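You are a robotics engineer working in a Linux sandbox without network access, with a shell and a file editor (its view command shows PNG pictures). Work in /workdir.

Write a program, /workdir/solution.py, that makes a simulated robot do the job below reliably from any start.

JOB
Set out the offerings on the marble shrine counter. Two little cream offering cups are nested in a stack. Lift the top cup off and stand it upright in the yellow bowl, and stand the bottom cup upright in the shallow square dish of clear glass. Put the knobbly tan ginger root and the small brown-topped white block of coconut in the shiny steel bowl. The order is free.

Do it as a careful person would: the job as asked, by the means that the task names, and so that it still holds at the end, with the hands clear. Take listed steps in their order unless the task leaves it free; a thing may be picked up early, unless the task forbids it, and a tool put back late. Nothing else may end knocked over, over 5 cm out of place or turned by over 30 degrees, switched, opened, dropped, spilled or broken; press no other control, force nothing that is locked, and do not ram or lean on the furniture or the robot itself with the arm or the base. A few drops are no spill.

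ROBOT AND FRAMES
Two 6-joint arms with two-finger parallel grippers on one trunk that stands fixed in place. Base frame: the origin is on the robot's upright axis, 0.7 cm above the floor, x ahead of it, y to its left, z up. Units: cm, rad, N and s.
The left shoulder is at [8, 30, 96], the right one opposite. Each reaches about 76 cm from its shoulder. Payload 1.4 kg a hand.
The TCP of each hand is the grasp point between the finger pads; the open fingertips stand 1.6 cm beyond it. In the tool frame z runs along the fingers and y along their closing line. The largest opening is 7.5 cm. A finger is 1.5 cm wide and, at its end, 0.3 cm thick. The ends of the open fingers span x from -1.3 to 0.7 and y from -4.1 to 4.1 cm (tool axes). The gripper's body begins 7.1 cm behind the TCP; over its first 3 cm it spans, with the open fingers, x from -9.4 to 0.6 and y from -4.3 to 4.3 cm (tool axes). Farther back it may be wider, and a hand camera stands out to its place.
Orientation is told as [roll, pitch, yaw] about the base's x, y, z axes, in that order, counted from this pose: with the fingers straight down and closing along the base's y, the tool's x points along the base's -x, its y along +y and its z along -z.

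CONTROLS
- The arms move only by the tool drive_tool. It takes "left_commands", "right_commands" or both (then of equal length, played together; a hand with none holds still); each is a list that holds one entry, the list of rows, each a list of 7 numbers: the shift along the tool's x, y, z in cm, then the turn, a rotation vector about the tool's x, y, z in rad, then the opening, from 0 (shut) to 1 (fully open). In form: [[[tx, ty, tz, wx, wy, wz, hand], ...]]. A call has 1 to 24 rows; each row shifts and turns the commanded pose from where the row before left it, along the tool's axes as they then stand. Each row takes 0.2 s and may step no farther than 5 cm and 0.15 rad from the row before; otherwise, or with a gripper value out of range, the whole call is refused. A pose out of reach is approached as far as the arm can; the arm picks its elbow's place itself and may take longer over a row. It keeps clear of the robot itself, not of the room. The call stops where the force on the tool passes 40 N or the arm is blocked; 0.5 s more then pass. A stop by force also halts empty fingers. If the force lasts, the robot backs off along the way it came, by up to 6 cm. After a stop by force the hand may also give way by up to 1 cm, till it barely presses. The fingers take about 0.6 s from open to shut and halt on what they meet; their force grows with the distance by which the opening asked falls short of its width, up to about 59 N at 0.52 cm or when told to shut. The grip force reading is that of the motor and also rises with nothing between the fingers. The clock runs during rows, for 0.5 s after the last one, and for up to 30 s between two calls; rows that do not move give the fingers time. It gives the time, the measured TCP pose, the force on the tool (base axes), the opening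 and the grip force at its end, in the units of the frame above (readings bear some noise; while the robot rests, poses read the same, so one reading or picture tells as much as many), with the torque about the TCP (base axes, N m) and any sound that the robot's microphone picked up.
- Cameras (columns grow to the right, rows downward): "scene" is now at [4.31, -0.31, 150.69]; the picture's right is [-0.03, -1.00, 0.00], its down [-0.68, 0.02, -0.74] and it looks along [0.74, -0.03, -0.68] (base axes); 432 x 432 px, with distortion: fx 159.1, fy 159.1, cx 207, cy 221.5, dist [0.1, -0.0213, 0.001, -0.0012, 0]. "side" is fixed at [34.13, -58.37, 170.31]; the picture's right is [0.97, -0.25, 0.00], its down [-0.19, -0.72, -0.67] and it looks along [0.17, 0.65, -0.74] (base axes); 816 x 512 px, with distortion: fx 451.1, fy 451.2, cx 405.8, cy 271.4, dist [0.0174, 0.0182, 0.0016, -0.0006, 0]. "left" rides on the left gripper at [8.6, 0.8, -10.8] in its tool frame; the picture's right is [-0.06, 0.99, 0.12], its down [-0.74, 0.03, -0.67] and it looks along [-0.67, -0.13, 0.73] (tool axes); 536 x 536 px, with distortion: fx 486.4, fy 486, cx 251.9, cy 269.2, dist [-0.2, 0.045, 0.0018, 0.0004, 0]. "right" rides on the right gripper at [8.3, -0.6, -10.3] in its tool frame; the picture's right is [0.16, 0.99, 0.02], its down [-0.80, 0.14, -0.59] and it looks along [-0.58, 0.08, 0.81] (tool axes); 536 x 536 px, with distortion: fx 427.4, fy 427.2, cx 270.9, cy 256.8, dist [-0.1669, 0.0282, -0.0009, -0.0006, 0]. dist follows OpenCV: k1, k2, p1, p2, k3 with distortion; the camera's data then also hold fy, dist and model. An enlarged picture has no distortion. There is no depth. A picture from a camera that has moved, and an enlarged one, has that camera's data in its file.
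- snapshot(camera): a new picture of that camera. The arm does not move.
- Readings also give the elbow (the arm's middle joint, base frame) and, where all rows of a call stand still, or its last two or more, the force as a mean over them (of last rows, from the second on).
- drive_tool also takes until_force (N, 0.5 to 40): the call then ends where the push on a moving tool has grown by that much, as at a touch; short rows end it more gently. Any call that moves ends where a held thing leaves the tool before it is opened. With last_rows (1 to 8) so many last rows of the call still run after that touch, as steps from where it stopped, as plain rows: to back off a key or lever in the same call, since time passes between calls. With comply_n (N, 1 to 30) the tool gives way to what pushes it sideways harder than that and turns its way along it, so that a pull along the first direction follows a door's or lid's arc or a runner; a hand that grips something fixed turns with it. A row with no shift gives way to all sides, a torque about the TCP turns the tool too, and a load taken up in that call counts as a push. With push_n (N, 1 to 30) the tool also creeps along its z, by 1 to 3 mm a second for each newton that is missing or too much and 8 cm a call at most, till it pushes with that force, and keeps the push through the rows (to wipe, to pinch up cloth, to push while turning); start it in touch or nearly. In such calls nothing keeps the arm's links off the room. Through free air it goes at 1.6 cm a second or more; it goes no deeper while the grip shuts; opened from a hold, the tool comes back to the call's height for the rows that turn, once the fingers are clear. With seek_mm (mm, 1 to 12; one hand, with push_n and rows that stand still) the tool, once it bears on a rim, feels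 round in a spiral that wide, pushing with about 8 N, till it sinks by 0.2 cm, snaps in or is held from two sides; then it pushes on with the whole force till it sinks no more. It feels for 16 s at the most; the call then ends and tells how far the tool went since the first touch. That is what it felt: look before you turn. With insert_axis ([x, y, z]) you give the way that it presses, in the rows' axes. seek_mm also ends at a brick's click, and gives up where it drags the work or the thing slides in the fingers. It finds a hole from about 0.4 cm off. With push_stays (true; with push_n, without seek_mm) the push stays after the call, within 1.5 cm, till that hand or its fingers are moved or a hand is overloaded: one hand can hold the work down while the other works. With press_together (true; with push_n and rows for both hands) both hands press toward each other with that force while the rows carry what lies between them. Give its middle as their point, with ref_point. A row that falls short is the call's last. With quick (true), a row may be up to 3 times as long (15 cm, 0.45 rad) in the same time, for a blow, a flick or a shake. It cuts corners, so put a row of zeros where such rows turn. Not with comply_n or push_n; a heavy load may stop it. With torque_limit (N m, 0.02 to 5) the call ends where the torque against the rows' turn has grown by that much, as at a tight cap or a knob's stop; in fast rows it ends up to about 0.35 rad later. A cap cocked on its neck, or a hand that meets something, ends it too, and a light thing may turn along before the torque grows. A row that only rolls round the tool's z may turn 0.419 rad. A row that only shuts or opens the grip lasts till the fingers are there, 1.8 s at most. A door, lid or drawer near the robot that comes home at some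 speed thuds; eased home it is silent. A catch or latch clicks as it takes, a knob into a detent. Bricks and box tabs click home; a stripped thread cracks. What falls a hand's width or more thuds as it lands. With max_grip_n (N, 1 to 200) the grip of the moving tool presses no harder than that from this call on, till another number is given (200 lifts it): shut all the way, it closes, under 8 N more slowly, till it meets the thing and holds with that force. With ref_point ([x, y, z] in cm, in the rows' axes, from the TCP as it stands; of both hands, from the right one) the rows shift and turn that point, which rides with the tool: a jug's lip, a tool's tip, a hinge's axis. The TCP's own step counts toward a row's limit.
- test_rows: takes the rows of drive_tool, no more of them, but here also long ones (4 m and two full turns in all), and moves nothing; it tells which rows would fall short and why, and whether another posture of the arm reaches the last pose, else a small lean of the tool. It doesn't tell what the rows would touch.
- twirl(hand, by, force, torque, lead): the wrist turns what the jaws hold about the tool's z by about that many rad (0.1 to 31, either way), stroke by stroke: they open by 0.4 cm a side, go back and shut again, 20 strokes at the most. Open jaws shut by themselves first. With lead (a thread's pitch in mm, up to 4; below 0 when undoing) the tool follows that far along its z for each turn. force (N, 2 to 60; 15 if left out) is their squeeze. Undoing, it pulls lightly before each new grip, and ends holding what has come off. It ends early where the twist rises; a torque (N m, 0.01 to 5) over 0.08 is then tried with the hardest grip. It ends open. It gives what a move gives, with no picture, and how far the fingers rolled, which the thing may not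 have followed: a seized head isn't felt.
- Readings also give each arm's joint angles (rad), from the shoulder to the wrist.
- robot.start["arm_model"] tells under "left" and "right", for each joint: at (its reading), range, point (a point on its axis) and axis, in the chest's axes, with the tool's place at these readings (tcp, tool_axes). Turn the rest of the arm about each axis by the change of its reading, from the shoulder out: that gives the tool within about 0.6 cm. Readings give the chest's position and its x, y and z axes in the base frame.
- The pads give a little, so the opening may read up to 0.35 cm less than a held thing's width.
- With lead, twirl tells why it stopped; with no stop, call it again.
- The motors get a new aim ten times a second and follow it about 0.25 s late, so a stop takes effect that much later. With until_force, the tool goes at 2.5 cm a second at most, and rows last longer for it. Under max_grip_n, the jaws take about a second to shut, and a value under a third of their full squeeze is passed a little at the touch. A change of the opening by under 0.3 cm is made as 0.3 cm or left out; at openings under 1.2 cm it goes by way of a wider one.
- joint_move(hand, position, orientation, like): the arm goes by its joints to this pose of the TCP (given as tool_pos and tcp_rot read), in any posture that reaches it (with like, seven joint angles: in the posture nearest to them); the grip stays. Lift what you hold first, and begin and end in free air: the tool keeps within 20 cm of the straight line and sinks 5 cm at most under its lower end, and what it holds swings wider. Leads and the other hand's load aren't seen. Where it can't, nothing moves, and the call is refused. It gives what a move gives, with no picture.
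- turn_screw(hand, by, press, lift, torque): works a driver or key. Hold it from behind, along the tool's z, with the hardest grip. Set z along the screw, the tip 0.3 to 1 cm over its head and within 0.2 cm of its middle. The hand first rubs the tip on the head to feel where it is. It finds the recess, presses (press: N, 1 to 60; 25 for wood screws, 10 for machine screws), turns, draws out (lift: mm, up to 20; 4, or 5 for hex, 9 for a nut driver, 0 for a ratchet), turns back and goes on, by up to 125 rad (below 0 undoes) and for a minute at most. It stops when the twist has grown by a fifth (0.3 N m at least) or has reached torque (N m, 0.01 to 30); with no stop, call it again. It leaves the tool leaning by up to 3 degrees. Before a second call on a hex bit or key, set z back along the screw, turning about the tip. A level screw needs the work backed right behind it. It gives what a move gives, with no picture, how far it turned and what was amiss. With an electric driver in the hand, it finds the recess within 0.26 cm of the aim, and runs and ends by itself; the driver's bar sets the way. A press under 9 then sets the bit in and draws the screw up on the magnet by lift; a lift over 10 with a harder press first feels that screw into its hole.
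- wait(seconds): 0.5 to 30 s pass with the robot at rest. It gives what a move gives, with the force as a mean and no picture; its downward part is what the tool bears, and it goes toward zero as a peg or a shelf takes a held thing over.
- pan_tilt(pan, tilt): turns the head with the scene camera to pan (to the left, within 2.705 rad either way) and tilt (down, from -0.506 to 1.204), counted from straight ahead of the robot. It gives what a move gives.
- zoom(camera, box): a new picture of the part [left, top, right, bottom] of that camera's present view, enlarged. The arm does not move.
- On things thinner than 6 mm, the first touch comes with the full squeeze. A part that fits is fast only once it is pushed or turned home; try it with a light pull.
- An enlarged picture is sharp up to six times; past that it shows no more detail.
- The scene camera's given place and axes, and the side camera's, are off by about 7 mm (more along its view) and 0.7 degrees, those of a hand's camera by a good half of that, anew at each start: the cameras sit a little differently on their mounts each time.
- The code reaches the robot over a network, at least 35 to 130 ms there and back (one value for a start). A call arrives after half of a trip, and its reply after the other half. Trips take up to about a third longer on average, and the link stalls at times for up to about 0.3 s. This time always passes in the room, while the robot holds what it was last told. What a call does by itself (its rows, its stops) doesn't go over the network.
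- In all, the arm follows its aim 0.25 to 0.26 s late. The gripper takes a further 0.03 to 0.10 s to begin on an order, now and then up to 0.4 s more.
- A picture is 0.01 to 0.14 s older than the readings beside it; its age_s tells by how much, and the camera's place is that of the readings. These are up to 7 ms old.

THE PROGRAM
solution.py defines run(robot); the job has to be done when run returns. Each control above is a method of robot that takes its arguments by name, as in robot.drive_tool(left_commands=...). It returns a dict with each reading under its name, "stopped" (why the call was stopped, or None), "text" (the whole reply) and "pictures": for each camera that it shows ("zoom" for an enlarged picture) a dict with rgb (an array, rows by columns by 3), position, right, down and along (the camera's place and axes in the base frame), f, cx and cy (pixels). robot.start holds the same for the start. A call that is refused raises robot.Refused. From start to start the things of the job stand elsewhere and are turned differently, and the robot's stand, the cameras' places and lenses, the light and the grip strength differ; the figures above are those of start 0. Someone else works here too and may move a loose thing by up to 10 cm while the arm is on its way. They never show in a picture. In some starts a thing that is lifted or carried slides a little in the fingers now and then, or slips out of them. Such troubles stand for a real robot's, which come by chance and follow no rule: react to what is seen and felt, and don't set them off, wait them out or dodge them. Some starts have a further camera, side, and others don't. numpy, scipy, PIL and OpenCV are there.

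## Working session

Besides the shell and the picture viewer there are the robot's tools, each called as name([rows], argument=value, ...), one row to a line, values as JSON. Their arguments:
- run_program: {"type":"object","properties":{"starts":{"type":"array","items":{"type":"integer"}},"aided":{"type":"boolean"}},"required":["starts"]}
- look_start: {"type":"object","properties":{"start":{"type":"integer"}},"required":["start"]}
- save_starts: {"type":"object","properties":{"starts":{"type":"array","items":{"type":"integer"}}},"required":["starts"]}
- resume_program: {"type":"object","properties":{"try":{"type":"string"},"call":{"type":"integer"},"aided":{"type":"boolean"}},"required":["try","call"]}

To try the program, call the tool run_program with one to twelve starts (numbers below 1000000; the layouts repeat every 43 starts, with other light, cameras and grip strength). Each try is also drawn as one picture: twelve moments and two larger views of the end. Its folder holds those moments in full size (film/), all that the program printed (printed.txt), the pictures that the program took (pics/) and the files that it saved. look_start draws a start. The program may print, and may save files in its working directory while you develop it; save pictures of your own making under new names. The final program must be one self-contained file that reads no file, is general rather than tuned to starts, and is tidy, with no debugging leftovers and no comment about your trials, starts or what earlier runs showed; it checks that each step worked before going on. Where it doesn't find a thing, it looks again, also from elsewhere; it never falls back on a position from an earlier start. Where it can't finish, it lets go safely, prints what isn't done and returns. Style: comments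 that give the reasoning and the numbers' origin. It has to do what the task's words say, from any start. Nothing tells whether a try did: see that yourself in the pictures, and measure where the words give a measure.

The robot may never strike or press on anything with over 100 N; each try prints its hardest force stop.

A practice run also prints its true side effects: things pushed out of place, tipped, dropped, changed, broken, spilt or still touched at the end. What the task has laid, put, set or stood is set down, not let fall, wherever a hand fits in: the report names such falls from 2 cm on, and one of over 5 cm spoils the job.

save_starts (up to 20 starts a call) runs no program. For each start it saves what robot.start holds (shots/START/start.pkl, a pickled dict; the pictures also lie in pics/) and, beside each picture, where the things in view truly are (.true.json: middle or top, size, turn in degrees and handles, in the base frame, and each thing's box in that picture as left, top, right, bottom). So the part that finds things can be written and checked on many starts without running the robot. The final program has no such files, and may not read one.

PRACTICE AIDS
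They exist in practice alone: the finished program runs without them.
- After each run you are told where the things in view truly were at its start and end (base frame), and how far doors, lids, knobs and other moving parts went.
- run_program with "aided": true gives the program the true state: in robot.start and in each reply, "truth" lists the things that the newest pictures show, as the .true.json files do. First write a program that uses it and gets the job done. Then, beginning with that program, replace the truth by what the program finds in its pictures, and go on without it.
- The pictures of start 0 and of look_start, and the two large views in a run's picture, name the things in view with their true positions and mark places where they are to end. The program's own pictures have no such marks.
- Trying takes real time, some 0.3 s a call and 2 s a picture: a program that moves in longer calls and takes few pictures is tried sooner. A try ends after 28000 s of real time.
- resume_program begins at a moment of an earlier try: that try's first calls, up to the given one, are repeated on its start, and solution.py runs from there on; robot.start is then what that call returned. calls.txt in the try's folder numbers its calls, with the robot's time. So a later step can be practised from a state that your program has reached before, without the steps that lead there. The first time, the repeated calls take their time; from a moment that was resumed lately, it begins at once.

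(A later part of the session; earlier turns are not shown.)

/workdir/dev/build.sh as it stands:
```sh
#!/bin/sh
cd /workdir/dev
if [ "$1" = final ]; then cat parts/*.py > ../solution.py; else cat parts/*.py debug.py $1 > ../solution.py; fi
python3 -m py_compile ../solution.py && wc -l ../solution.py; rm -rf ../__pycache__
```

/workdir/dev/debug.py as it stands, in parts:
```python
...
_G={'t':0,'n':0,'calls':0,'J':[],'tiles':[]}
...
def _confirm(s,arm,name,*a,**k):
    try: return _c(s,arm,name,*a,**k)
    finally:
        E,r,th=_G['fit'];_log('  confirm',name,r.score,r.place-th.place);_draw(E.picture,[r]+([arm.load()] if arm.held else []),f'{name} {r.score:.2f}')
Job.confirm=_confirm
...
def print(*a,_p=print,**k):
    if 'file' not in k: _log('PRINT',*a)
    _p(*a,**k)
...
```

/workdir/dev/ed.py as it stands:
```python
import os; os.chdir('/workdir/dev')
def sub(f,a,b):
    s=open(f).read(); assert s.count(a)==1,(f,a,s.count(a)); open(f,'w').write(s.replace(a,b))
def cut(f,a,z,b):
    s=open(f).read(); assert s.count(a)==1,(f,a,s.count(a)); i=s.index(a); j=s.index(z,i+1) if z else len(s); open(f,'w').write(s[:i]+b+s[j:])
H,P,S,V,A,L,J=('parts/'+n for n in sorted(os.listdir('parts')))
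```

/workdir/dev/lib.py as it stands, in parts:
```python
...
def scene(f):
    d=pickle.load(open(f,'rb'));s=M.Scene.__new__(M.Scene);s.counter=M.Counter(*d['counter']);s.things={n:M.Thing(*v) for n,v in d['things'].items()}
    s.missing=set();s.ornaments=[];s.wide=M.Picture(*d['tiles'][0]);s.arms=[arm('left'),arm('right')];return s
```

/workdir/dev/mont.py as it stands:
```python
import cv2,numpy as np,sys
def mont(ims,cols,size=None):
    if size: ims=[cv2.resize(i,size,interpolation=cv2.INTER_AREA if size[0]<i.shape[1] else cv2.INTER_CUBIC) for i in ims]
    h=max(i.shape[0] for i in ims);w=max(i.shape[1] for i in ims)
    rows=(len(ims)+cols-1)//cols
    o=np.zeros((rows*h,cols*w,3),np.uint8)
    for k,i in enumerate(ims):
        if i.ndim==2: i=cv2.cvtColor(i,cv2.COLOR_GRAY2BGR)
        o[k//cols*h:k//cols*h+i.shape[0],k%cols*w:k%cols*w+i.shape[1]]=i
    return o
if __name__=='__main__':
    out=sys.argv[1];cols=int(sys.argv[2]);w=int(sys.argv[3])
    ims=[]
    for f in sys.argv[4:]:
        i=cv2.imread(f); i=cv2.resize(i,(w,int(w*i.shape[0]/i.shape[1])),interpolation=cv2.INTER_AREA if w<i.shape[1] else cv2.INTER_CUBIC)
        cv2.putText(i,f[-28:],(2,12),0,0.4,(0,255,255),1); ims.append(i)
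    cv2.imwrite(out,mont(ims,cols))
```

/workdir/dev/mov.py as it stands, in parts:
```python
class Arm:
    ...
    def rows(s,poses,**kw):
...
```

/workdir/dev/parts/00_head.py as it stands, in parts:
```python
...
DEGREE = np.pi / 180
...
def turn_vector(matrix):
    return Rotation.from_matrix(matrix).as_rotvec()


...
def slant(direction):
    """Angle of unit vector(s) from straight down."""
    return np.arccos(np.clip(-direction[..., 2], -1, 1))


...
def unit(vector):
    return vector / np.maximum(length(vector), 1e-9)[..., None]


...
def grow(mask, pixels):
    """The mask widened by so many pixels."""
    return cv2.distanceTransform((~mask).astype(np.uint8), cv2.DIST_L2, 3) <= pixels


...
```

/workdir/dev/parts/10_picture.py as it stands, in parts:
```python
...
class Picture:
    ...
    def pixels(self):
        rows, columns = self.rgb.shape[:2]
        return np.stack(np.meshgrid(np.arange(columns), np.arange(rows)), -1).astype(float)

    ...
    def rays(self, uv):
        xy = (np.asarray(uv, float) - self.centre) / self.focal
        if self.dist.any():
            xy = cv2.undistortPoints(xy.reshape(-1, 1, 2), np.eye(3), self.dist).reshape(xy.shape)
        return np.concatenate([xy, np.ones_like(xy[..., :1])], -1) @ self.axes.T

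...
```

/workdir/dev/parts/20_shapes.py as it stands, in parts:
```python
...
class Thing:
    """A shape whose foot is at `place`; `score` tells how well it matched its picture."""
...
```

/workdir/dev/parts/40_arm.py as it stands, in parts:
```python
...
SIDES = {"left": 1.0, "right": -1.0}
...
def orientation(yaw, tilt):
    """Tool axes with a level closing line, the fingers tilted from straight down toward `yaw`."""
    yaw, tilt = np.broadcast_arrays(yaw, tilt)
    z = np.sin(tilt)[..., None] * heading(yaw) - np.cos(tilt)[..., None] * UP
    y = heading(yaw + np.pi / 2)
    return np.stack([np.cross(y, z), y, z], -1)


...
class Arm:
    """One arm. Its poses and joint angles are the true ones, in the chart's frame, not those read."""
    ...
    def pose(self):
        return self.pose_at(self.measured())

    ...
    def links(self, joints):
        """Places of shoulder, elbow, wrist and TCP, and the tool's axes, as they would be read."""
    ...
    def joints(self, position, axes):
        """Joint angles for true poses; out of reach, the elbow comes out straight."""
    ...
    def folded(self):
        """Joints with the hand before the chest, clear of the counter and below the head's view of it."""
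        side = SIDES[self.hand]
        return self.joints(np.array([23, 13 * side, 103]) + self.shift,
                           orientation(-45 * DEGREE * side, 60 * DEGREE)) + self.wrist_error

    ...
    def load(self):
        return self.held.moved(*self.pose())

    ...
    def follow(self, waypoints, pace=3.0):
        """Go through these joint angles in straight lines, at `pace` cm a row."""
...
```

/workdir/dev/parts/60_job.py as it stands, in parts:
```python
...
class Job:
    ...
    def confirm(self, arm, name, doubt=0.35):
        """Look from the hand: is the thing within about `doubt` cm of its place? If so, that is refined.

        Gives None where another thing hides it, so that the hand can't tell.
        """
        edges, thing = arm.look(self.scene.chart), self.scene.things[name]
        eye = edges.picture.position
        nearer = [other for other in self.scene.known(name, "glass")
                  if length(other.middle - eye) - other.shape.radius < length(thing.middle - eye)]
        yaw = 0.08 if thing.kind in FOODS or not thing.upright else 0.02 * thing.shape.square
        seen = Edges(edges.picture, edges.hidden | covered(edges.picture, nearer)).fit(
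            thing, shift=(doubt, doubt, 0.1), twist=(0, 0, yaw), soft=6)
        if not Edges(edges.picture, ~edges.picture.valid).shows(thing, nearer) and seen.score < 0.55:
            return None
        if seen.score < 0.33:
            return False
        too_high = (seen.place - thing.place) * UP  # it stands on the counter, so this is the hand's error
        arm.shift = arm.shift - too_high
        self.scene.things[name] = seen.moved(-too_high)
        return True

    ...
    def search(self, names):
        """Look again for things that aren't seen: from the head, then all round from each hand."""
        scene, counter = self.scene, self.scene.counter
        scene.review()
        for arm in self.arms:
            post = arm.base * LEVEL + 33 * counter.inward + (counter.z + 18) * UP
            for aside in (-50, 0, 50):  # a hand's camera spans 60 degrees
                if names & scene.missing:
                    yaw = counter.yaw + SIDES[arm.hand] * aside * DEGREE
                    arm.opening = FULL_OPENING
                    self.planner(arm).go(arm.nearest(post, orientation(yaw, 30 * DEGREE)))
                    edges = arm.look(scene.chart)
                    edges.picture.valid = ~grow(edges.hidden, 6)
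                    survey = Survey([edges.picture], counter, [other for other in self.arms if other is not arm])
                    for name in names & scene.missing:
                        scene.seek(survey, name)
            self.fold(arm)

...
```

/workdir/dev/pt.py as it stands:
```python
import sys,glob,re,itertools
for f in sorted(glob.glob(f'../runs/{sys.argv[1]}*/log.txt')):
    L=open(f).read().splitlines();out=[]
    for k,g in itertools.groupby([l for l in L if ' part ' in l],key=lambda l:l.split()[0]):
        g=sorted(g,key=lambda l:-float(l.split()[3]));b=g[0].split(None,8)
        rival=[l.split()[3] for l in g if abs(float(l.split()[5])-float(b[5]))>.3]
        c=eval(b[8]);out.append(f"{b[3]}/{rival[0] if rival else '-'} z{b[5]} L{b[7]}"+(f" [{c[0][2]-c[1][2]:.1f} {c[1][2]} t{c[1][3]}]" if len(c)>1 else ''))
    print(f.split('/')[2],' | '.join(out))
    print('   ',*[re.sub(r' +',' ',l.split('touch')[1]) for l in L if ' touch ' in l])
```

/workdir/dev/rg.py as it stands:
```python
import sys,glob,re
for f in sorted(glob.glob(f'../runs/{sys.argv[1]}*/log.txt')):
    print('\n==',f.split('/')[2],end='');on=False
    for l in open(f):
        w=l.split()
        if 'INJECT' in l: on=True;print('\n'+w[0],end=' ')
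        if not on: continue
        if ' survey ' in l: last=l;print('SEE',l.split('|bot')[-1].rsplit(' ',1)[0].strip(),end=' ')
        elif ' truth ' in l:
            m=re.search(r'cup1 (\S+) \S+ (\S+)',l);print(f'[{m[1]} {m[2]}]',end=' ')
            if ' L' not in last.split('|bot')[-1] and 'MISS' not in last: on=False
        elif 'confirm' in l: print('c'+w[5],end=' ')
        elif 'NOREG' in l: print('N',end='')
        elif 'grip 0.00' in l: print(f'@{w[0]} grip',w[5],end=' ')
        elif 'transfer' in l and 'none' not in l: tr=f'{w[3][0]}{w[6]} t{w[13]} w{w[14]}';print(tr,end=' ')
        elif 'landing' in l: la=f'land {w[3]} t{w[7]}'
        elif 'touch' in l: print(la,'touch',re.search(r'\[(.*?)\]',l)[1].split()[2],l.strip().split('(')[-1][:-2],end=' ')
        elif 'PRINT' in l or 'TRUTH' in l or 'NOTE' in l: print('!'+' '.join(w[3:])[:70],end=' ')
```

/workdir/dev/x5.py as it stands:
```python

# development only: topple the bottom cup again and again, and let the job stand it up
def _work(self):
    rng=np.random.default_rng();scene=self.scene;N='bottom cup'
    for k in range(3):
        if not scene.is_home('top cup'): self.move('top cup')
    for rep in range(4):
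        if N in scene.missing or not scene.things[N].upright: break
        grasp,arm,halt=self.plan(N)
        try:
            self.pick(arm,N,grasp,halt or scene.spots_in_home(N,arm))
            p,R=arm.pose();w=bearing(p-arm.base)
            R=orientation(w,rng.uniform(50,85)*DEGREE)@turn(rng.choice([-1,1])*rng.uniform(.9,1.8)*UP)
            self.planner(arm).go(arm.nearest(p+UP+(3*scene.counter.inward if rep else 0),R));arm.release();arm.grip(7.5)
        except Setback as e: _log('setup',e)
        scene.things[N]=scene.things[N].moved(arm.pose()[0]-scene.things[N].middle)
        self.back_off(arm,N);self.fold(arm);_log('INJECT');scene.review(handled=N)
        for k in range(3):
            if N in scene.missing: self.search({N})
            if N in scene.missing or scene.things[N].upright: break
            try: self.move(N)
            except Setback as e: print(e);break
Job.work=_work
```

View /workdir/dev/m.png

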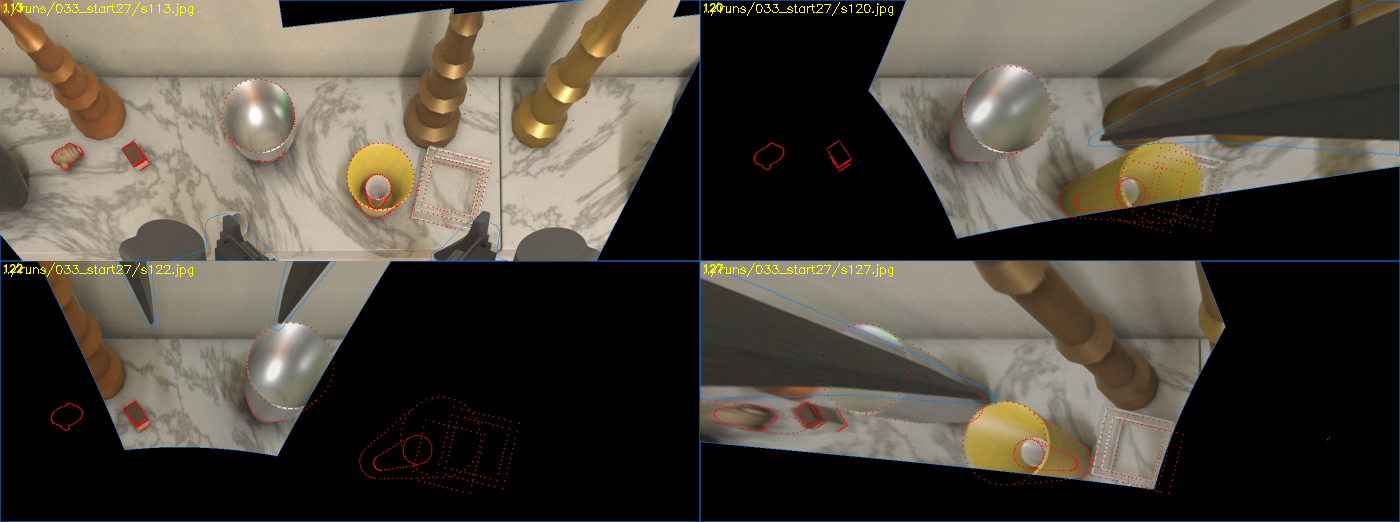

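```bash
cd /workdir/dev && cat > e.py <<'EOF'
from ed import *
sub(A,'np.array([23, 13 * side, 103])','np.array([16, 9 * side, 103])')
sub(A,'orientation(-45 * DEGREE * side','orientation(-65 * DEGREE * side')
sub(J,'''        eye = edges.picture.position
''','''        eye = edges.picture.position
        if eye[2] < self.scene.counter.z:
            return None
''')
sub(J,"Gives None where another thing hides it","Gives None where the counter's edge or another thing hides it")
sub(J,'''                    edges.picture.valid = ~grow(edges.hidden, 6)
''','''                    grazing = slant(unit(edges.picture.rays(edges.picture.pixels()))) > 62 * DEGREE
                    edges.picture.valid = ~grow(edges.hidden | grazing, 6)
''')
sub('debug.py',"E,r,th=_G['fit'];","E,r,th=_G['fit'];r=r if 'pos' not in _G or E.picture.position is not _G['pos'] else Thing(r.kind,r.place,r.axes,1,-1.);_G['pos']=E.picture.position;")
EOF
python3 e.py; sh build.sh x5.py
```

```text
1753 ../solution.py
```

run_program(starts=[43,70,10,15], aided=true)

```text
start 43: the program ran to its end; ended at 419 s after 285 calls; force stops 0; side effects: none; picture: runs/034_start43/film.png
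truly, at the start (base frame, cm): offering cup middle [56.4, -3.5, 97.3], turned -174.0 degrees; yellow dish middle [67.2, -5.9, 97.4], turned 78.0 degrees; offering cup middle [56.4, -3.5, 96.1], turned -174.0 degrees; glass ashtray middle [56.4, -30.9, 95.7], turned 178.0 degrees; fresh ginger root middle [56.5, 27.2, 95.4], turned -103.0 degrees; weighing bowl middle [66.1, 13.5, 97.1], turned -99.0 degrees; dried coconut piece middle [59.4, 41.8, 95.1], turned -78.0 degrees; incense bowl middle [55.7, 54.6, 98.9], turned -175.0 degrees; pagoda ornament middle [68.6, 36.5, 105.8], turned -175.0 degrees; pagoda ornament middle [77.7, -25.8, 109.8], turned -127.0 degrees
truly, at the end (base frame, cm): offering cup middle [68.0, -5.7, 96.5], turned 177.0 degrees; yellow dish middle [67.6, -5.9, 97.4], turned 76.0 degrees; offering cup middle [54.8, -16.4, 96.1], turned -122.0 degrees; glass ashtray middle [56.4, -30.9, 95.7], turned 178.0 degrees; fresh ginger root middle [56.5, 27.2, 95.4], turned -103.0 degrees; weighing bowl middle [66.1, 13.5, 97.1], turned -99.0 degrees; dried coconut piece middle [59.4, 41.8, 95.1], turned -78.0 degrees

start 70: the program ran to its end; ended at 227 s after 136 calls; force stops 0; side effects: offering cup tipped; picture: runs/034_start70/film.png
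truly, at the start (base frame, cm): offering cup middle [38.9, 11.1, 98.8], turned -180.0 degrees; yellow dish middle [41.1, -5.5, 98.8], turned 60.0 degrees; offering cup middle [38.9, 11.1, 97.6], turned -180.0 degrees; glass ashtray middle [37.1, -22.7, 97.0], turned 167.0 degrees; fresh ginger root middle [49.1, 54.7, 96.9], turned -67.0 degrees; weighing bowl middle [52.3, 16.2, 98.6], turned -90.0 degrees; dried coconut piece middle [49.0, 41.5, 96.6], turned 33.0 degrees; offering vase middle [41.9, -60.9, 104.7], turned 127.0 degrees; pagoda ornament middle [58.2, 49.3, 107.4], turned -180.0 degrees; pagoda ornament middle [56.6, -38.0, 114.8], turned 139.0 degrees; incense bowl middle [42.6, 67.3, 100.3], turned -176.0 degrees; pagoda ornament middle [59.1, -70.7, 119.5], turned -180.0 degrees; pagoda ornament middle [56.7, -16.7, 110.9], turned -150.0 degrees
truly, at the end (base frame, cm): offering cup middle [41.3, -5.8, 98.0], turned 166.0 degrees; yellow dish middle [41.1, -5.5, 98.8], turned 60.0 degrees; offering cup middle [42.8, -48.3, 97.6], turned 25.0 degrees; glass ashtray middle [37.1, -22.7, 97.0], turned 167.0 degrees; fresh ginger root middle [49.1, 54.7, 96.9], turned -67.0 degrees; weighing bowl middle [52.3, 16.2, 98.6], turned -90.0 degrees; dried coconut piece middle [49.0, 41.5, 96.6], turned 33.0 degrees; pagoda ornament middle [56.7, -16.7, 110.9], turned -150.0 degrees

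start 10: the program ran to its end; ended at 296 s after 203 calls; force stops 0; side effects: offering cup tipped; offering cup was let fall 4 cm into its place; picture: runs/034_start10/film.png
truly, at the start (base frame, cm): offering cup middle [59.8, -8.7, 97.5], turned -179.0 degrees; yellow dish middle [63.3, -24.7, 97.6], turned 101.0 degrees; offering cup middle [59.8, -8.7, 96.4], turned -179.0 degrees; glass ashtray middle [64.2, -39.4, 95.9], turned -175.0 degrees; fresh ginger root middle [58.0, 32.3, 95.7], turned -165.0 degrees; weighing bowl middle [65.4, 4.7, 97.3], turned -174.0 degrees; dried coconut piece middle [64.4, 25.1, 95.4], turned 2.0 degrees; incense bowl middle [63.2, 46.9, 99.1], turned -134.0 degrees; pagoda ornament middle [77.7, 33.7, 106.7], turned 144.0 degrees; pagoda ornament middle [78.6, -26.0, 110.1], turned 172.0 degrees
truly, at the end (base frame, cm): offering cup middle [63.9, -25.7, 96.8], turned 166.0 degrees; yellow dish middle [63.3, -26.2, 97.6], turned 101.0 degrees; offering cup middle [67.2, -2.5, 96.4], turned -166.0 degrees; glass ashtray middle [64.2, -39.4, 95.9], turned -175.0 degrees; fresh ginger root middle [58.0, 32.3, 95.7], turned -165.0 degrees; weighing bowl middle [65.3, 4.7, 97.3], turned -174.0 degrees; dried coconut piece middle [64.4, 25.1, 95.4], turned 2.0 degrees
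Moving the bottom cup: there is no way to take the bottom cup.
Moving the bottom cup: there is no way to take the bottom cup.
Moving the bottom cup: there is no way to take the bottom cup.

start 15: the program ran to its end; ended at 329 s after 230 calls; force stops 1, the hardest at 50 N; side effects: none; picture: runs/034_start15/film.png
truly, at the start (base frame, cm): offering cup middle [31.3, -57.2, 98.0], turned 128.0 degrees; yellow dish middle [36.5, -66.3, 98.1], turned 21.0 degrees; offering cup middle [31.3, -57.2, 96.8], turned 128.0 degrees; glass ashtray middle [9.0, -82.6, 96.4], turned 5.0 degrees; fresh ginger root middle [52.4, -42.8, 96.1], turned 146.0 degrees; weighing bowl middle [48.8, -54.1, 97.8], turned 116.0 degrees; dried coconut piece middle [62.1, -46.0, 95.8], turned 126.0 degrees; pagoda ornament middle [28.7, -81.8, 110.4], turned 153.0 degrees
truly, at the end (base frame, cm): offering cup middle [36.8, -66.3, 97.2], turned 130.0 degrees; yellow dish middle [36.6, -66.2, 98.1], turned 21.0 degrees; offering cup middle [27.6, -57.3, 96.8], turned 56.0 degrees; glass ashtray middle [9.0, -82.6, 96.4], turned 5.0 degrees; fresh ginger root middle [52.4, -42.8, 96.1], turned 146.0 degrees; weighing bowl middle [48.8, -54.1, 97.8], turned 116.0 degrees; dried coconut piece middle [62.1, -46.0, 95.8], turned 126.0 degrees
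```

```bash
cd /workdir/dev && python3 rg.py 034; echo; python3 pt.py 034 | grep start
```

```text
== 034_start10
94 SEE 62.1,-9.7 1.50 L75/-38 [64.1,-10.6 t76] r58 t45 w4.70 c0.66 r58 t45 w4.70 c0.74 c0.66 @109 grip 4.52 Nland 17.87 t96 touch -0.49 58.3, -13.1, 96.7, 20 SEE 57.0,-13.3 1.43 [57.6,-13.2 t0] 
138 SEE 62.2,-8.3 1.41 [62.7,-8.2 t0] 
168 SEE 67.0,-4.2 1.30 L75/105 [67.2,-2.5 t75] r64 t56 w3.50 c0.70 !Moving the bottom cup: there is no way to take the bottom cup. SEE 67.0,-4.2 1.30 L75/105 [67.2,-2.5 t75] r64 t56 w3.50 c0.70 !Moving the bottom cup: there is no way to take the bottom cup. SEE 67.0,-4.2 1.29 L75/105 [67.2,-2.5 t75] r64 t56 w3.50 c0.72 !Moving the bottom cup: there is no way to take the bottom cup. SEE 67.0,-4.2 1.30 L75/105 [67.2,-2.5 t75] 
== 034_start15
82 SEE 28.0,-59.3 1.34 L75/-122 [25.9,-60.7 t76] r35 t19 w4.70 c0.66 r35 t19 w4.70 c0.90 c0.87 @100 grip 4.59 land 0.42 t60 touch -0.04 17.9, -65.1, 96.9, 2 SEE 19.2,-65.2 1.22 [17.9,-65.1 t0] 
145 SEE 23.8,-71.3 1.29 L75/-30 [23.9,-72.1 t76] r43 t25 w4.70 c0.77 r43 t28 w4.70 c0.77 c0.77 c0.76 @165 grip 4.47 Nland 5.40 t85 touch -0.07 27.8, -57.5, 97.0, 8 !right hand out of reach, approached as far as the arm can row 9 (row 9 !right hand out of reach, approached as far as the arm can row 1 (row 1 SEE 28.8,-57.4 1.41 [27.6,-57.3 t0] 
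212 SEE 28.8,-57.4 1.43 [27.6,-57.3 t0] 
225 SEE 28.8,-57.4 1.43 [27.6,-57.3 t0] 
== 034_start43
74 SEE 60.4,-11.0 1.44 L75/20 [61.1,-9.7 t76] r56 t40 w4.00 c0.76 r55 t40 w4.00 c0.78 c0.65 @88 grip 3.88 Nland 21.30 t88 touch 0.08 55.3, -16.3, 96.6, 28 SEE 55.3,-17.4 1.38 [54.4,-16.7 t0] 
133 SEE 62.2,-19.2 1.35 [61.3,-18.5 t0] 
157 SEE 68.7,-27.3 1.41 L180/-89 [67.8,-26.5 t180] r61 t50 w4.30 c0.60 r61 t50 w4.30 c0.55 c0.68 @171 grip 4.10 land 35.17 t60 touch -0.35 55.5, -18.8, 97.1, 102 SEE 57.9,-11.5 1.50 L75/18 [58.6,-10.3 t76] l64 t58 w3.50 r53 t40 w4.70 c0.76 r53 t40 w4.70 c0.80 c0.70 @202 grip 4.70 Nland 18.10 t97 touch -0.03 55.8, -18.6, 96.5, 19 SEE 56.1,-19.4 1.24 [55.1,-18.7 t0] 
243 SEE 63.3,-20.6 1.37 L75/-2 [64.1,-19.9 t76] r56 t42 w4.70 c0.67 r56 t42 w4.70 c0.70 c0.63 @262 grip 4.60 Nland 17.95 t97 touch 0.07 55.4, -16.2, 96.6, 17 SEE 55.7,-17.1 1.38 [54.8,-16.4 t0] 
== 034_start70
74 SEE 47.0,8.4 1.54 L180/-93 [47.6,7.9 t180] l44 t54 w4.30 r54 t54 w4.30 c0.80 r54 t54 w4.30 c0.64 c0.73 @90 grip 4.07 land 34.13 t60 touch 0.02 39.6, -38.7, 99.1, 101 SEE MISSING [42.8,-48.3 t76] SEE MISSING [42.8,-48.3 t76] 
034_start10 0.68/0.41 z0.85 L1 [1.3 97.2 t1] | 0.56/0.29 z-0.06 L0 [2.1 96.4 t0] | 0.58/0.39 z-0.02 L0 [2.7 96.4 t0] | 0.55/0.45 z0.08 L0 [3.5 96.4 t0] | 0.56/0.38 z0.31 L1 [3.5 96.4 t0] | 0.55/0.45 z0.07 L1 [3.5 96.4 t0] | 0.56/0.46 z0.29 L1 [3.5 96.4 t0]
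034_start15 0.69/0.36 z0.82 L1 [1.3 97.6 t1] | 0.58/0.31 z0.05 L0 [2.1 96.8 t0] | 0.58/0.40 z0.06 L0 [3.1 96.8 t0] | 0.61/0.43 z0.06 L0 [3.7 96.8 t0]
034_start43 0.72/0.22 z0.08 L1 [1.9 96.1 t0] | 0.55/0.14 z-0.03 L4 [2.7 96.1 t0] | 0.59/0.15 z0.12 L0 [3.6 96.1 t0]
034_start70 0.63/- z0.50 L1 [1.3 98.1 t1] | 0.50/0.39 z0.02 L1 [1.8 97.6 t0] | 0.59/0.18 z-0.01 L0 [2.7 97.6 t0] | 0.63/0.31 z-0.03 L1 [3.6 97.6 t0]
```

```bash
cd /workdir/dev && grep -B7 -A7 STOPPED ../runs/034_start15/log.txt | cut -c1-260; grep -B3 "TRUTH" ../runs/034_start10/log.txt | cut -c1-150 | head -12; python3 mont.py m.png 1 1200 $(ls ../runs/034_start70/s1*.jpg | sed -n '1p')
```

```text
217  302.4   truth |cup0 36.8,-66.3 y130 t0 |yell 36.6,-66.2 y21 t0 |cup1 27.6,-57.3 y56 t0 |glas 9.0,-82.6 y5 t0 |ging 52.4,-42.8 y146 t0 |stee 48.8,-54.1 y116 t0 |coco 62.1,-46.0 y126 t0
217  302.4 transfer left cup reach 88 none 0.0s
217  302.4 transfer right cup reach 34 0.05 grasp 0.00 yaw -50 tilt 40 4.70 0.1s
220  316.2   look r NOREG [0.51 0.18 0.62] [-1.99 -0.53  3.84]
220  316.2   confirm bottom cup 0.55 [ 0.11 -0.3   0.  ]
221  316.2   glance |yel 37.9,-66.2 1.62 |ste 50.0,-54.1 1.39 |gla 10.6,-82.7 1.37 |gin 53.7,-42.7 1.46 |coc 63.6,-46.1 1.28 |top 37.7,-65.8 1.42H |bot 28.8,-57.4 1.43 0.3s
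221  316.2 transfer right cup reach 34 0.05 grasp 0.00 yaw -50 tilt 40 4.70 0.1s
222  318.1 STOPPED stopped in row 4 (right hand): the force on the tool passed its limit at 50 N (the readings are from after the stop); the commanded pose is now the measured one
222  318.1 setup the right arm was stopped
225  328.2 INJECT
230  328.2 survey |yel 37.9,-66.2 1.62 |ste 50.0,-54.1 1.39 |gla 10.6,-82.7 1.16 |gin 53.7,-42.7 1.46 |coc 63.6,-46.1 1.28 |top 37.7,-65.8 1.42H |bot 28.8,-57.4 1.43 6.8s
230  328.2   truth |cup0 36.8,-66.3 y130 t0 |yell 36.6,-66.2 y21 t0 |cup1 27.6,-57.3 y56 t0 |glas 9.0,-82.6 y5 t0 |ging 52.4,-42.8 y146 t0 |stee 48.8,-54.1 y116 t0 |coco 62.1,-46.0 y126 t0
230  328.2 end cpu 79.93
157  217.9   grip 0.00 -> 4.52 27.20
159  219.7   look r reg [ 0.33 -0.11 -0.06] [ 4.88 -2.06  0.52] held [0.37 0.01 1.26] lean 2 0.80
161  225.4   grip 4.32 -> 4.52 23.80
162  226.9 TRUTH moved yellow [63.2, -24.8, 97.6] [63.2, -25.3, 97.6]
162  226.9   grip 4.64 -> 4.63 0.00
163  227.8   grip 4.97 -> 4.91 0.00
164  228.8   grip 5.52 -> 5.53 0.20
165  230.3 TRUTH moved yellow [63.2, -25.3, 97.6] [63.3, -26.2, 97.6]
```

View /workdir/dev/m.png

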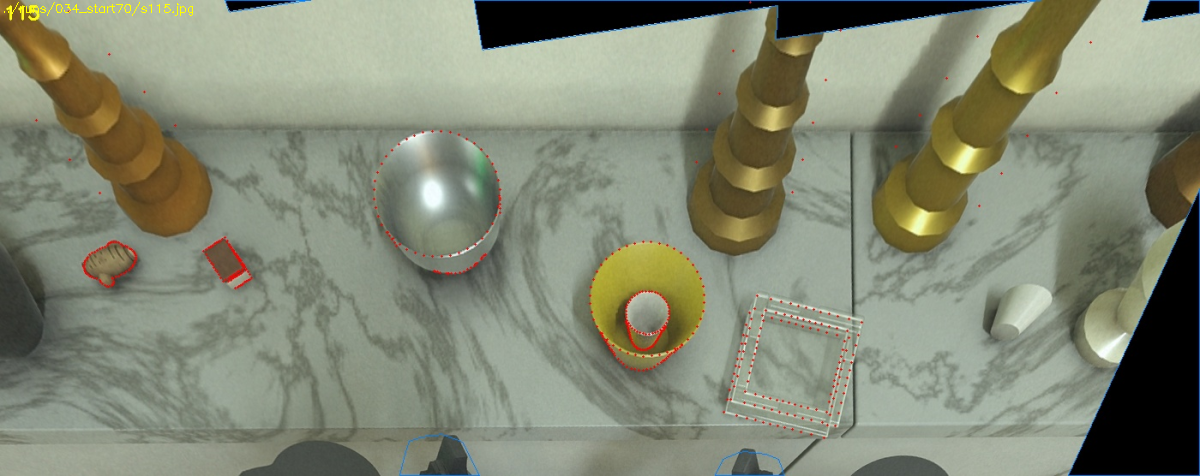

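```bash
cd /workdir/dev && sed -n '/^177 /,/^212 /p' ../runs/034_start15/log.txt | grep -v "truth\|glance\|survey" | cut -c1-330; ls ../runs/034_start15/film; python3 mont.py m.png 3 500 ../runs/034_start15/film/{08,09,10,11}*.png ../runs/034_start15/h220.jpg $(ls ../runs/034_start15/h19*.jpg | head -1)
```

```text
00_0s.png
01_12s.png
02_49s.png
03_65s.png
04_81s.png
05_104s.png
06_126s.png
07_155s.png
08_193s.png
09_237s.png
10_282s.png
11_329s.png
```

View /workdir/dev/m.png

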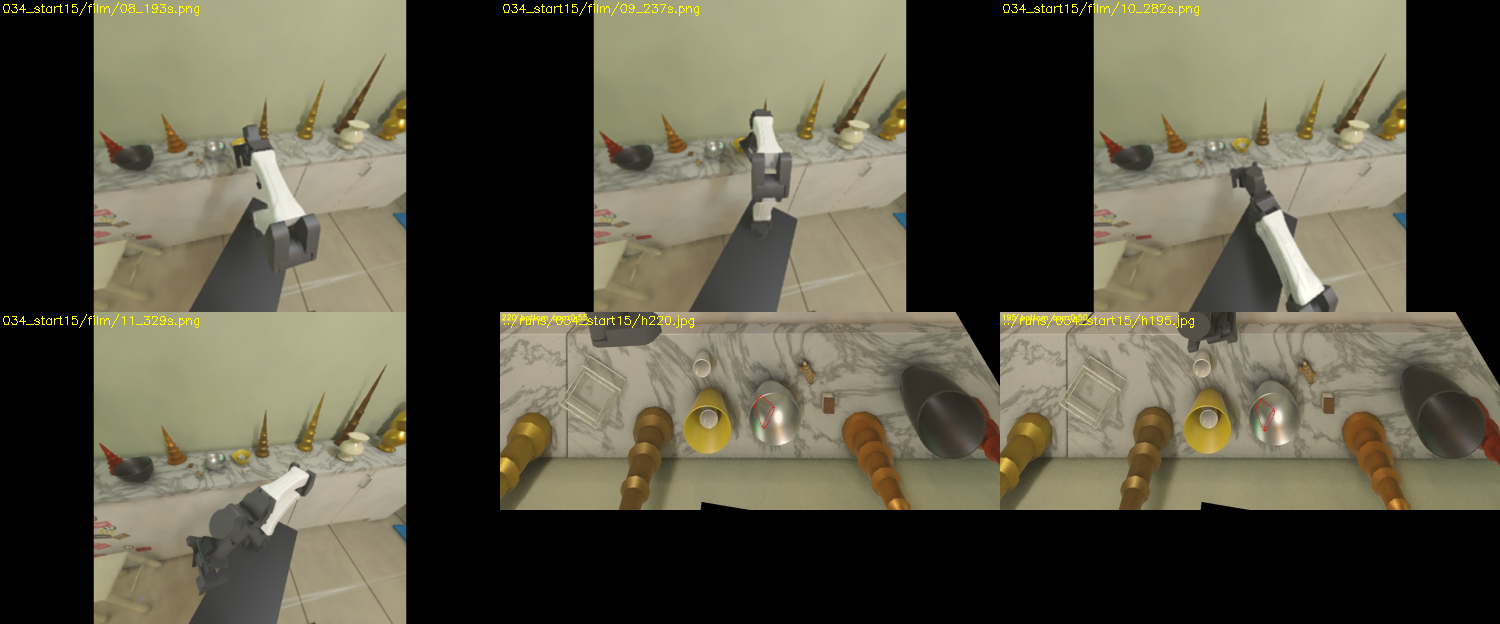

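```bash
cd /workdir/dev && awk '$1>=175 && $1<=222' ../runs/034_start15/log.txt | grep -v "truth\|glance\|survey\|transfer" | cut -c1-400; python3 - <<'EOF'
import pickle,numpy as np
np.set_printoptions(precision=2,suppress=True,linewidth=200)
for j in pickle.load(open('/workdir/runs/034_start15/joints.pkl','rb'))[-22:]: print(j[1],j[2],j[5]-j[2])
EOF
```

```text
180  265.0   touch [ 0.07 -0.05 -0.07] [(36.8, -66.3, 97.2, 0), (27.8, -57.5, 97.0, 8)]
181  266.0   grip 4.27 -> 4.47 16.20
182  267.6   grip 4.59 -> 4.62 0.00
183  268.6   grip 4.92 -> 4.92 0.00
184  269.5   grip 5.47 -> 5.43 0.00
186  273.3 NOTE right hand out of reach, approached as far as the arm can row 9 (row 9: the arm would meet the robot's body; short by 1.6 cm and 0.07 rad)
187  274.1 NOTE right hand out of reach, approached as far as the arm can row 1 (row 1: the arm would meet the robot's body; short by 1.9 cm and 0.087 rad)
193  282.1 NOTE right hand out of reach, approached as far as the arm can row 1 (row 1: the arm would meet the robot's body; short by 0.7 cm and 0.017 rad)
194  282.9 NOTE right hand out of reach, approached as far as the arm can row 1 (row 1: the arm would meet the robot's body; short by 2.3 cm and 0.087 rad)
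195  282.9   look r NOREG [0.51 0.18 0.58] [-1.99 -0.53  3.84]
195  282.9   confirm bottom cup 0.50 [-0.06  0.15  0.  ]
198  285.2   look r NOREG [0.51 0.18 0.58] [-1.99 -0.53  3.84]
198  285.2   confirm bottom cup 0.80 [ 0.64  0.33 -0.04]
201  288.3   settle [4.52 7.93 0.37] trim [0 0 0 0 0 0] F [2.4, -3.4, 0.0]
202  288.3   look r NOREG [0.51 0.18 0.62] [-1.99 -0.53  3.84]
202  288.3   confirm bottom cup -1.00 [ 0.64  0.33 -0.04]
204  289.9   settle [4.49 7.97 0.41] trim [0 0 0 0 0 0] F [0.8, -1.5, 2.5]
205  289.9   look r NOREG [0.51 0.18 0.62] [-1.99 -0.53  3.84]
205  289.9   confirm bottom cup -1.00 [ 0.64  0.33 -0.04]
207  291.7   settle [4.47 7.95 0.27] trim [0 0 0 0 0 0] F [-0.3, -2.5, 3.5]
208  291.7   look r NOREG [0.51 0.18 0.62] [-1.99 -0.53  3.84]
208  291.7   confirm bottom cup -1.00 [ 0.64  0.33 -0.04]
209  294.8   grip 0.00 -> 0.00 10.20
210  296.1   grip 6.50 -> 6.48 0.10
210  296.1 setup the fingers missed the bottom cup
211  298.5 NOTE right hand out of reach, approached as far as the arm can row 9 (row 9: joint 3 at its end (1 is at the shoulder); short by 0.5 cm and 0.035 rad)
212  302.4 NOTE right hand out of reach, approached as far as the arm can row 16 (row 16: the arm would meet the robot's body; short by 1.2 cm and 0.035 rad)
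212  302.4 INJECT
220  316.2   look r NOREG [0.51 0.18 0.62] [-1.99 -0.53  3.84]
220  316.2   confirm bottom cup 0.55 [ 0.11 -0.3   0.  ]
222  318.1 STOPPED stopped in row 4 (right hand): the force on the tool passed its limit at 50 N (the readings are from after the stop); the commanded pose is now the measured one
222  318.1 setup the right arm was stopped
2 [-0.86 -0.41  2.89 -0.82 -0.04  0.  ] [-0.    0.    0.   -0.02  0.    0.  ]
2 [-0.86 -0.41  2.89 -0.82 -0.04  0.  ] [-0.    0.    0.   -0.02  0.    0.  ]
4 [-0.86 -0.52  2.81 -0.63 -0.04  0.  ] [-0.    0.    0.01 -0.04  0.    0.  ]
30 [ 1.12 -0.95  2.46  0.55  0.01  0.06] [-1.7  -0.43  0.4  -0.25 -0.05 -0.04]
26 [-0.9  -0.42  1.96  0.91  0.02 -0.02] [ 0.3  -0.94  0.9  -0.61 -0.05  0.04]
5 [-0.9  -0.18  1.94  0.68  0.01 -0.01] [ 0.27 -0.64  0.82 -0.83 -0.01  0.02]
4 [-0.87 -0.17  2.06  0.55 -0.    0.01] [ 0.29 -0.45  0.74 -0.94 -0.05  0.02]
1 [-0.87 -0.17  2.06  0.55 -0.    0.01] [ 0.25 -0.45  0.73 -0.91 -0.01  0.02]
1 [-0.87 -0.17  2.06  0.55 -0.    0.01] [ 0.29 -0.45  0.73 -0.93 -0.05  0.02]
0 [-0.87 -0.17  2.06  0.55 -0.    0.01] [ 0.29 -0.45  0.73 -0.93 -0.05  0.02]
1 [-0.87 -0.17  2.06  0.55 -0.    0.01] [ 0.25 -0.45  0.72 -0.9  -0.    0.02]
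1 [-0.87 -0.17  2.06  0.55 -0.    0.01] [ 0.28 -0.46  0.73 -0.93 -0.04  0.02]
0 [-0.87 -0.17  2.06  0.55 -0.    0.01] [ 0.28 -0.46  0.73 -0.93 -0.04  0.02]
1 [-0.87 -0.17  2.06  0.55 -0.    0.01] [ 0.25 -0.44  0.72 -0.91  0.    0.02]
1 [-0.87 -0.17  2.06  0.55 -0.    0.01] [ 0.28 -0.45  0.73 -0.93 -0.04  0.02]
2 [-0.87 -0.17  2.06  0.55 -0.    0.01] [ 0.28 -0.46  0.74 -0.94 -0.04  0.02]
2 [-0.87 -0.17  2.06  0.55 -0.    0.01] [ 0.28 -0.46  0.74 -0.94 -0.04  0.02]
21 [-0.59 -0.7   2.54 -0.04 -0.04  0.02] [ 0.21  0.19  0.52 -1.   -0.13 -0.08]
23 [ 1.12 -0.95  2.46  0.55  0.01  0.06] [-0.28  0.43  0.6  -1.17 -0.28 -0.23]
26 [-0.9  -0.42  1.96  0.91  0.02 -0.02] [-0.41 -0.34  0.72 -0.62  0.15  0.18]
10 [-1.32 -0.62  2.18  0.64  0.17  0.15] [ 0.   -0.    0.01 -0.01 -0.    0.  ]
32 [ 1.12 -0.95  2.46  0.55  0.01  0.06] [-0. -0.  0.  0.  0. -0.]
```

```bash
cd /workdir/dev && cat > x6.py <<'EOF'

def run(robot):
    arms=[Arm(robot,h) for h in SIDES]
    for arm in arms:
        position, axes = arm.pose()
        raised = np.array([min(position[0], 37.5), position[1], max(position[2], 100.5)])
        arm.follow([arm.joints(raised, axes), arm.folded()])
    arm=arms[1]
    def row(j,frm):
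        p,R=arm.links(j);return np.r_[(p[3]-frm[0])@frm[1],turn_vector(frm[1].T@R),1].tolist(),(p[3],R)
    for sw in (1.4,1.0,.5,0,-.5,-.9,-1.2,-1.5,-1.8,-2.1):
        out=[]
        for el,pi in ((2.46,.55),(2.9,-.5)):
            frm=arm.command;rows=[]
            js=list(np.linspace(arm.aim,[1.1,-.3,1.9,.5,0,0],3)[1:])+list(np.linspace([1.1,-.3,1.9,.5,0,0],[sw,-.3,1.9,.5,0,0],10)[1:])
            shs=np.arange(-.4,-1.46,-.1)
            js+=[np.array([sw,s,min(el,1.6-s),pi,0,0]) for s in shs]
            for j in js:
                r,frm=row(j,frm);rows.append(r)
            try: t=robot.test_rows(right_commands=[rows])['text']
            except robot.Refused as e: t='REF '+str(e)
            out.append(t.replace('\n',' ')[:150])
        print(sw,*out,sep=' || ')
    arm.follow([np.array([-.6,-.95,2.46,.55,0,0])])
    R=arm.command[1]
    def go(v,n):
        r=robot.drive_tool(right_commands=[[[*(np.array(v)@R),0,0,0,1]]*n]);print(v,n,r['time_s'],r['right_tool_pos'],r['right_tcp_rot'],r['stopped'],[(k,r[k]) for k in r if 'reach' in k]);return r
    go([0,0,0],1)
    r=go([-2.4,1.6,0],10);print([l for l in r['text'].split('\n') if 'reach' in l or 'command' in l])
    go([0,0,0],2);go([2.4,-1.6,0],1);go([2.4,-1.6,0],2)
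EOF
sh build.sh x6.py
```

```text
1760 ../solution.py
```

run_program(starts=[0], aided=true)

```text
start 0: the program ran to its end; ended at 21 s after 28 calls; force stops 0; side effects: none; picture: runs/035_start0/film.png
truly, at the start (base frame, cm): offering cup middle [56.4, -3.5, 97.3], turned -174.0 degrees; yellow dish middle [67.2, -5.9, 97.4], turned 78.0 degrees; offering cup middle [56.4, -3.5, 96.1], turned -174.0 degrees; glass ashtray middle [56.4, -30.9, 95.7], turned 178.0 degrees; fresh ginger root middle [56.5, 27.2, 95.4], turned -103.0 degrees; weighing bowl middle [66.1, 13.5, 97.1], turned -99.0 degrees; dried coconut piece middle [59.4, 41.8, 95.1], turned -78.0 degrees; incense bowl middle [55.7, 54.6, 98.9], turned -175.0 degrees; pagoda ornament middle [68.6, 36.5, 105.8], turned -175.0 degrees; pagoda ornament middle [77.7, -25.8, 109.8], turned -127.0 degrees
truly, at the end (base frame, cm): offering cup middle [56.4, -3.5, 97.3], turned -174.0 degrees; yellow dish middle [67.2, -5.9, 97.4], turned 78.0 degrees; offering cup middle [56.4, -3.5, 96.1], turned -174.0 degrees; glass ashtray middle [56.4, -30.9, 95.7], turned 178.0 degrees; fresh ginger root middle [56.5, 27.2, 95.4], turned -103.0 degrees; weighing bowl middle [66.1, 13.5, 97.1], turned -99.0 degrees; dried coconut piece middle [59.4, 41.8, 95.1], turned -78.0 degrees
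1.4 || every row is in reach || every row is in reach
1.0 || every row is in reach || every row is in reach
0.5 || every row is in reach || every row is in reach
0 || every row is in reach || every row is in reach
-0.5 || every row is in reach || every row is in reach
-0.9 || every row is in reach || every row is in reach
-1.2 || every row is in reach || every row is in reach
-1.5 || every row is in reach || every row is in reach
-1.8 || every row is in reach || every row is in reach
-2.1 || every row is in reach || every row is in reach
[0, 0, 0] 1 17.6 [25.44, -43.4, 103.55] [0.007, -1.075, -0.609] None []
[-2.4, 1.6, 0] 10 18.5 [21.8, -41.14, 103.87] [0.004, -1.091, -0.612] None [('right hand out of reach, approached as far as the arm can', "row 2 (row 2: the arm would meet the robot's body; short by 1.3 cm and 0.0 rad)")]
["right hand out of reach, approached as far as the arm can: row 2 (row 2: the arm would meet the robot's body; short by 1.3 cm and 0.0 rad)"]
[0, 0, 0] 2 19.5 [21.81, -41.14, 103.87] [0.004, -1.091, -0.612] None []
[2.4, -1.6, 0] 1 20.3 [23.95, -42.63, 103.82] [0.001, -1.086, -0.606] None []
[2.4, -1.6, 0] 2 21.2 [28.71, -45.7, 103.01] [0.0, -1.068, -0.597] None []
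```

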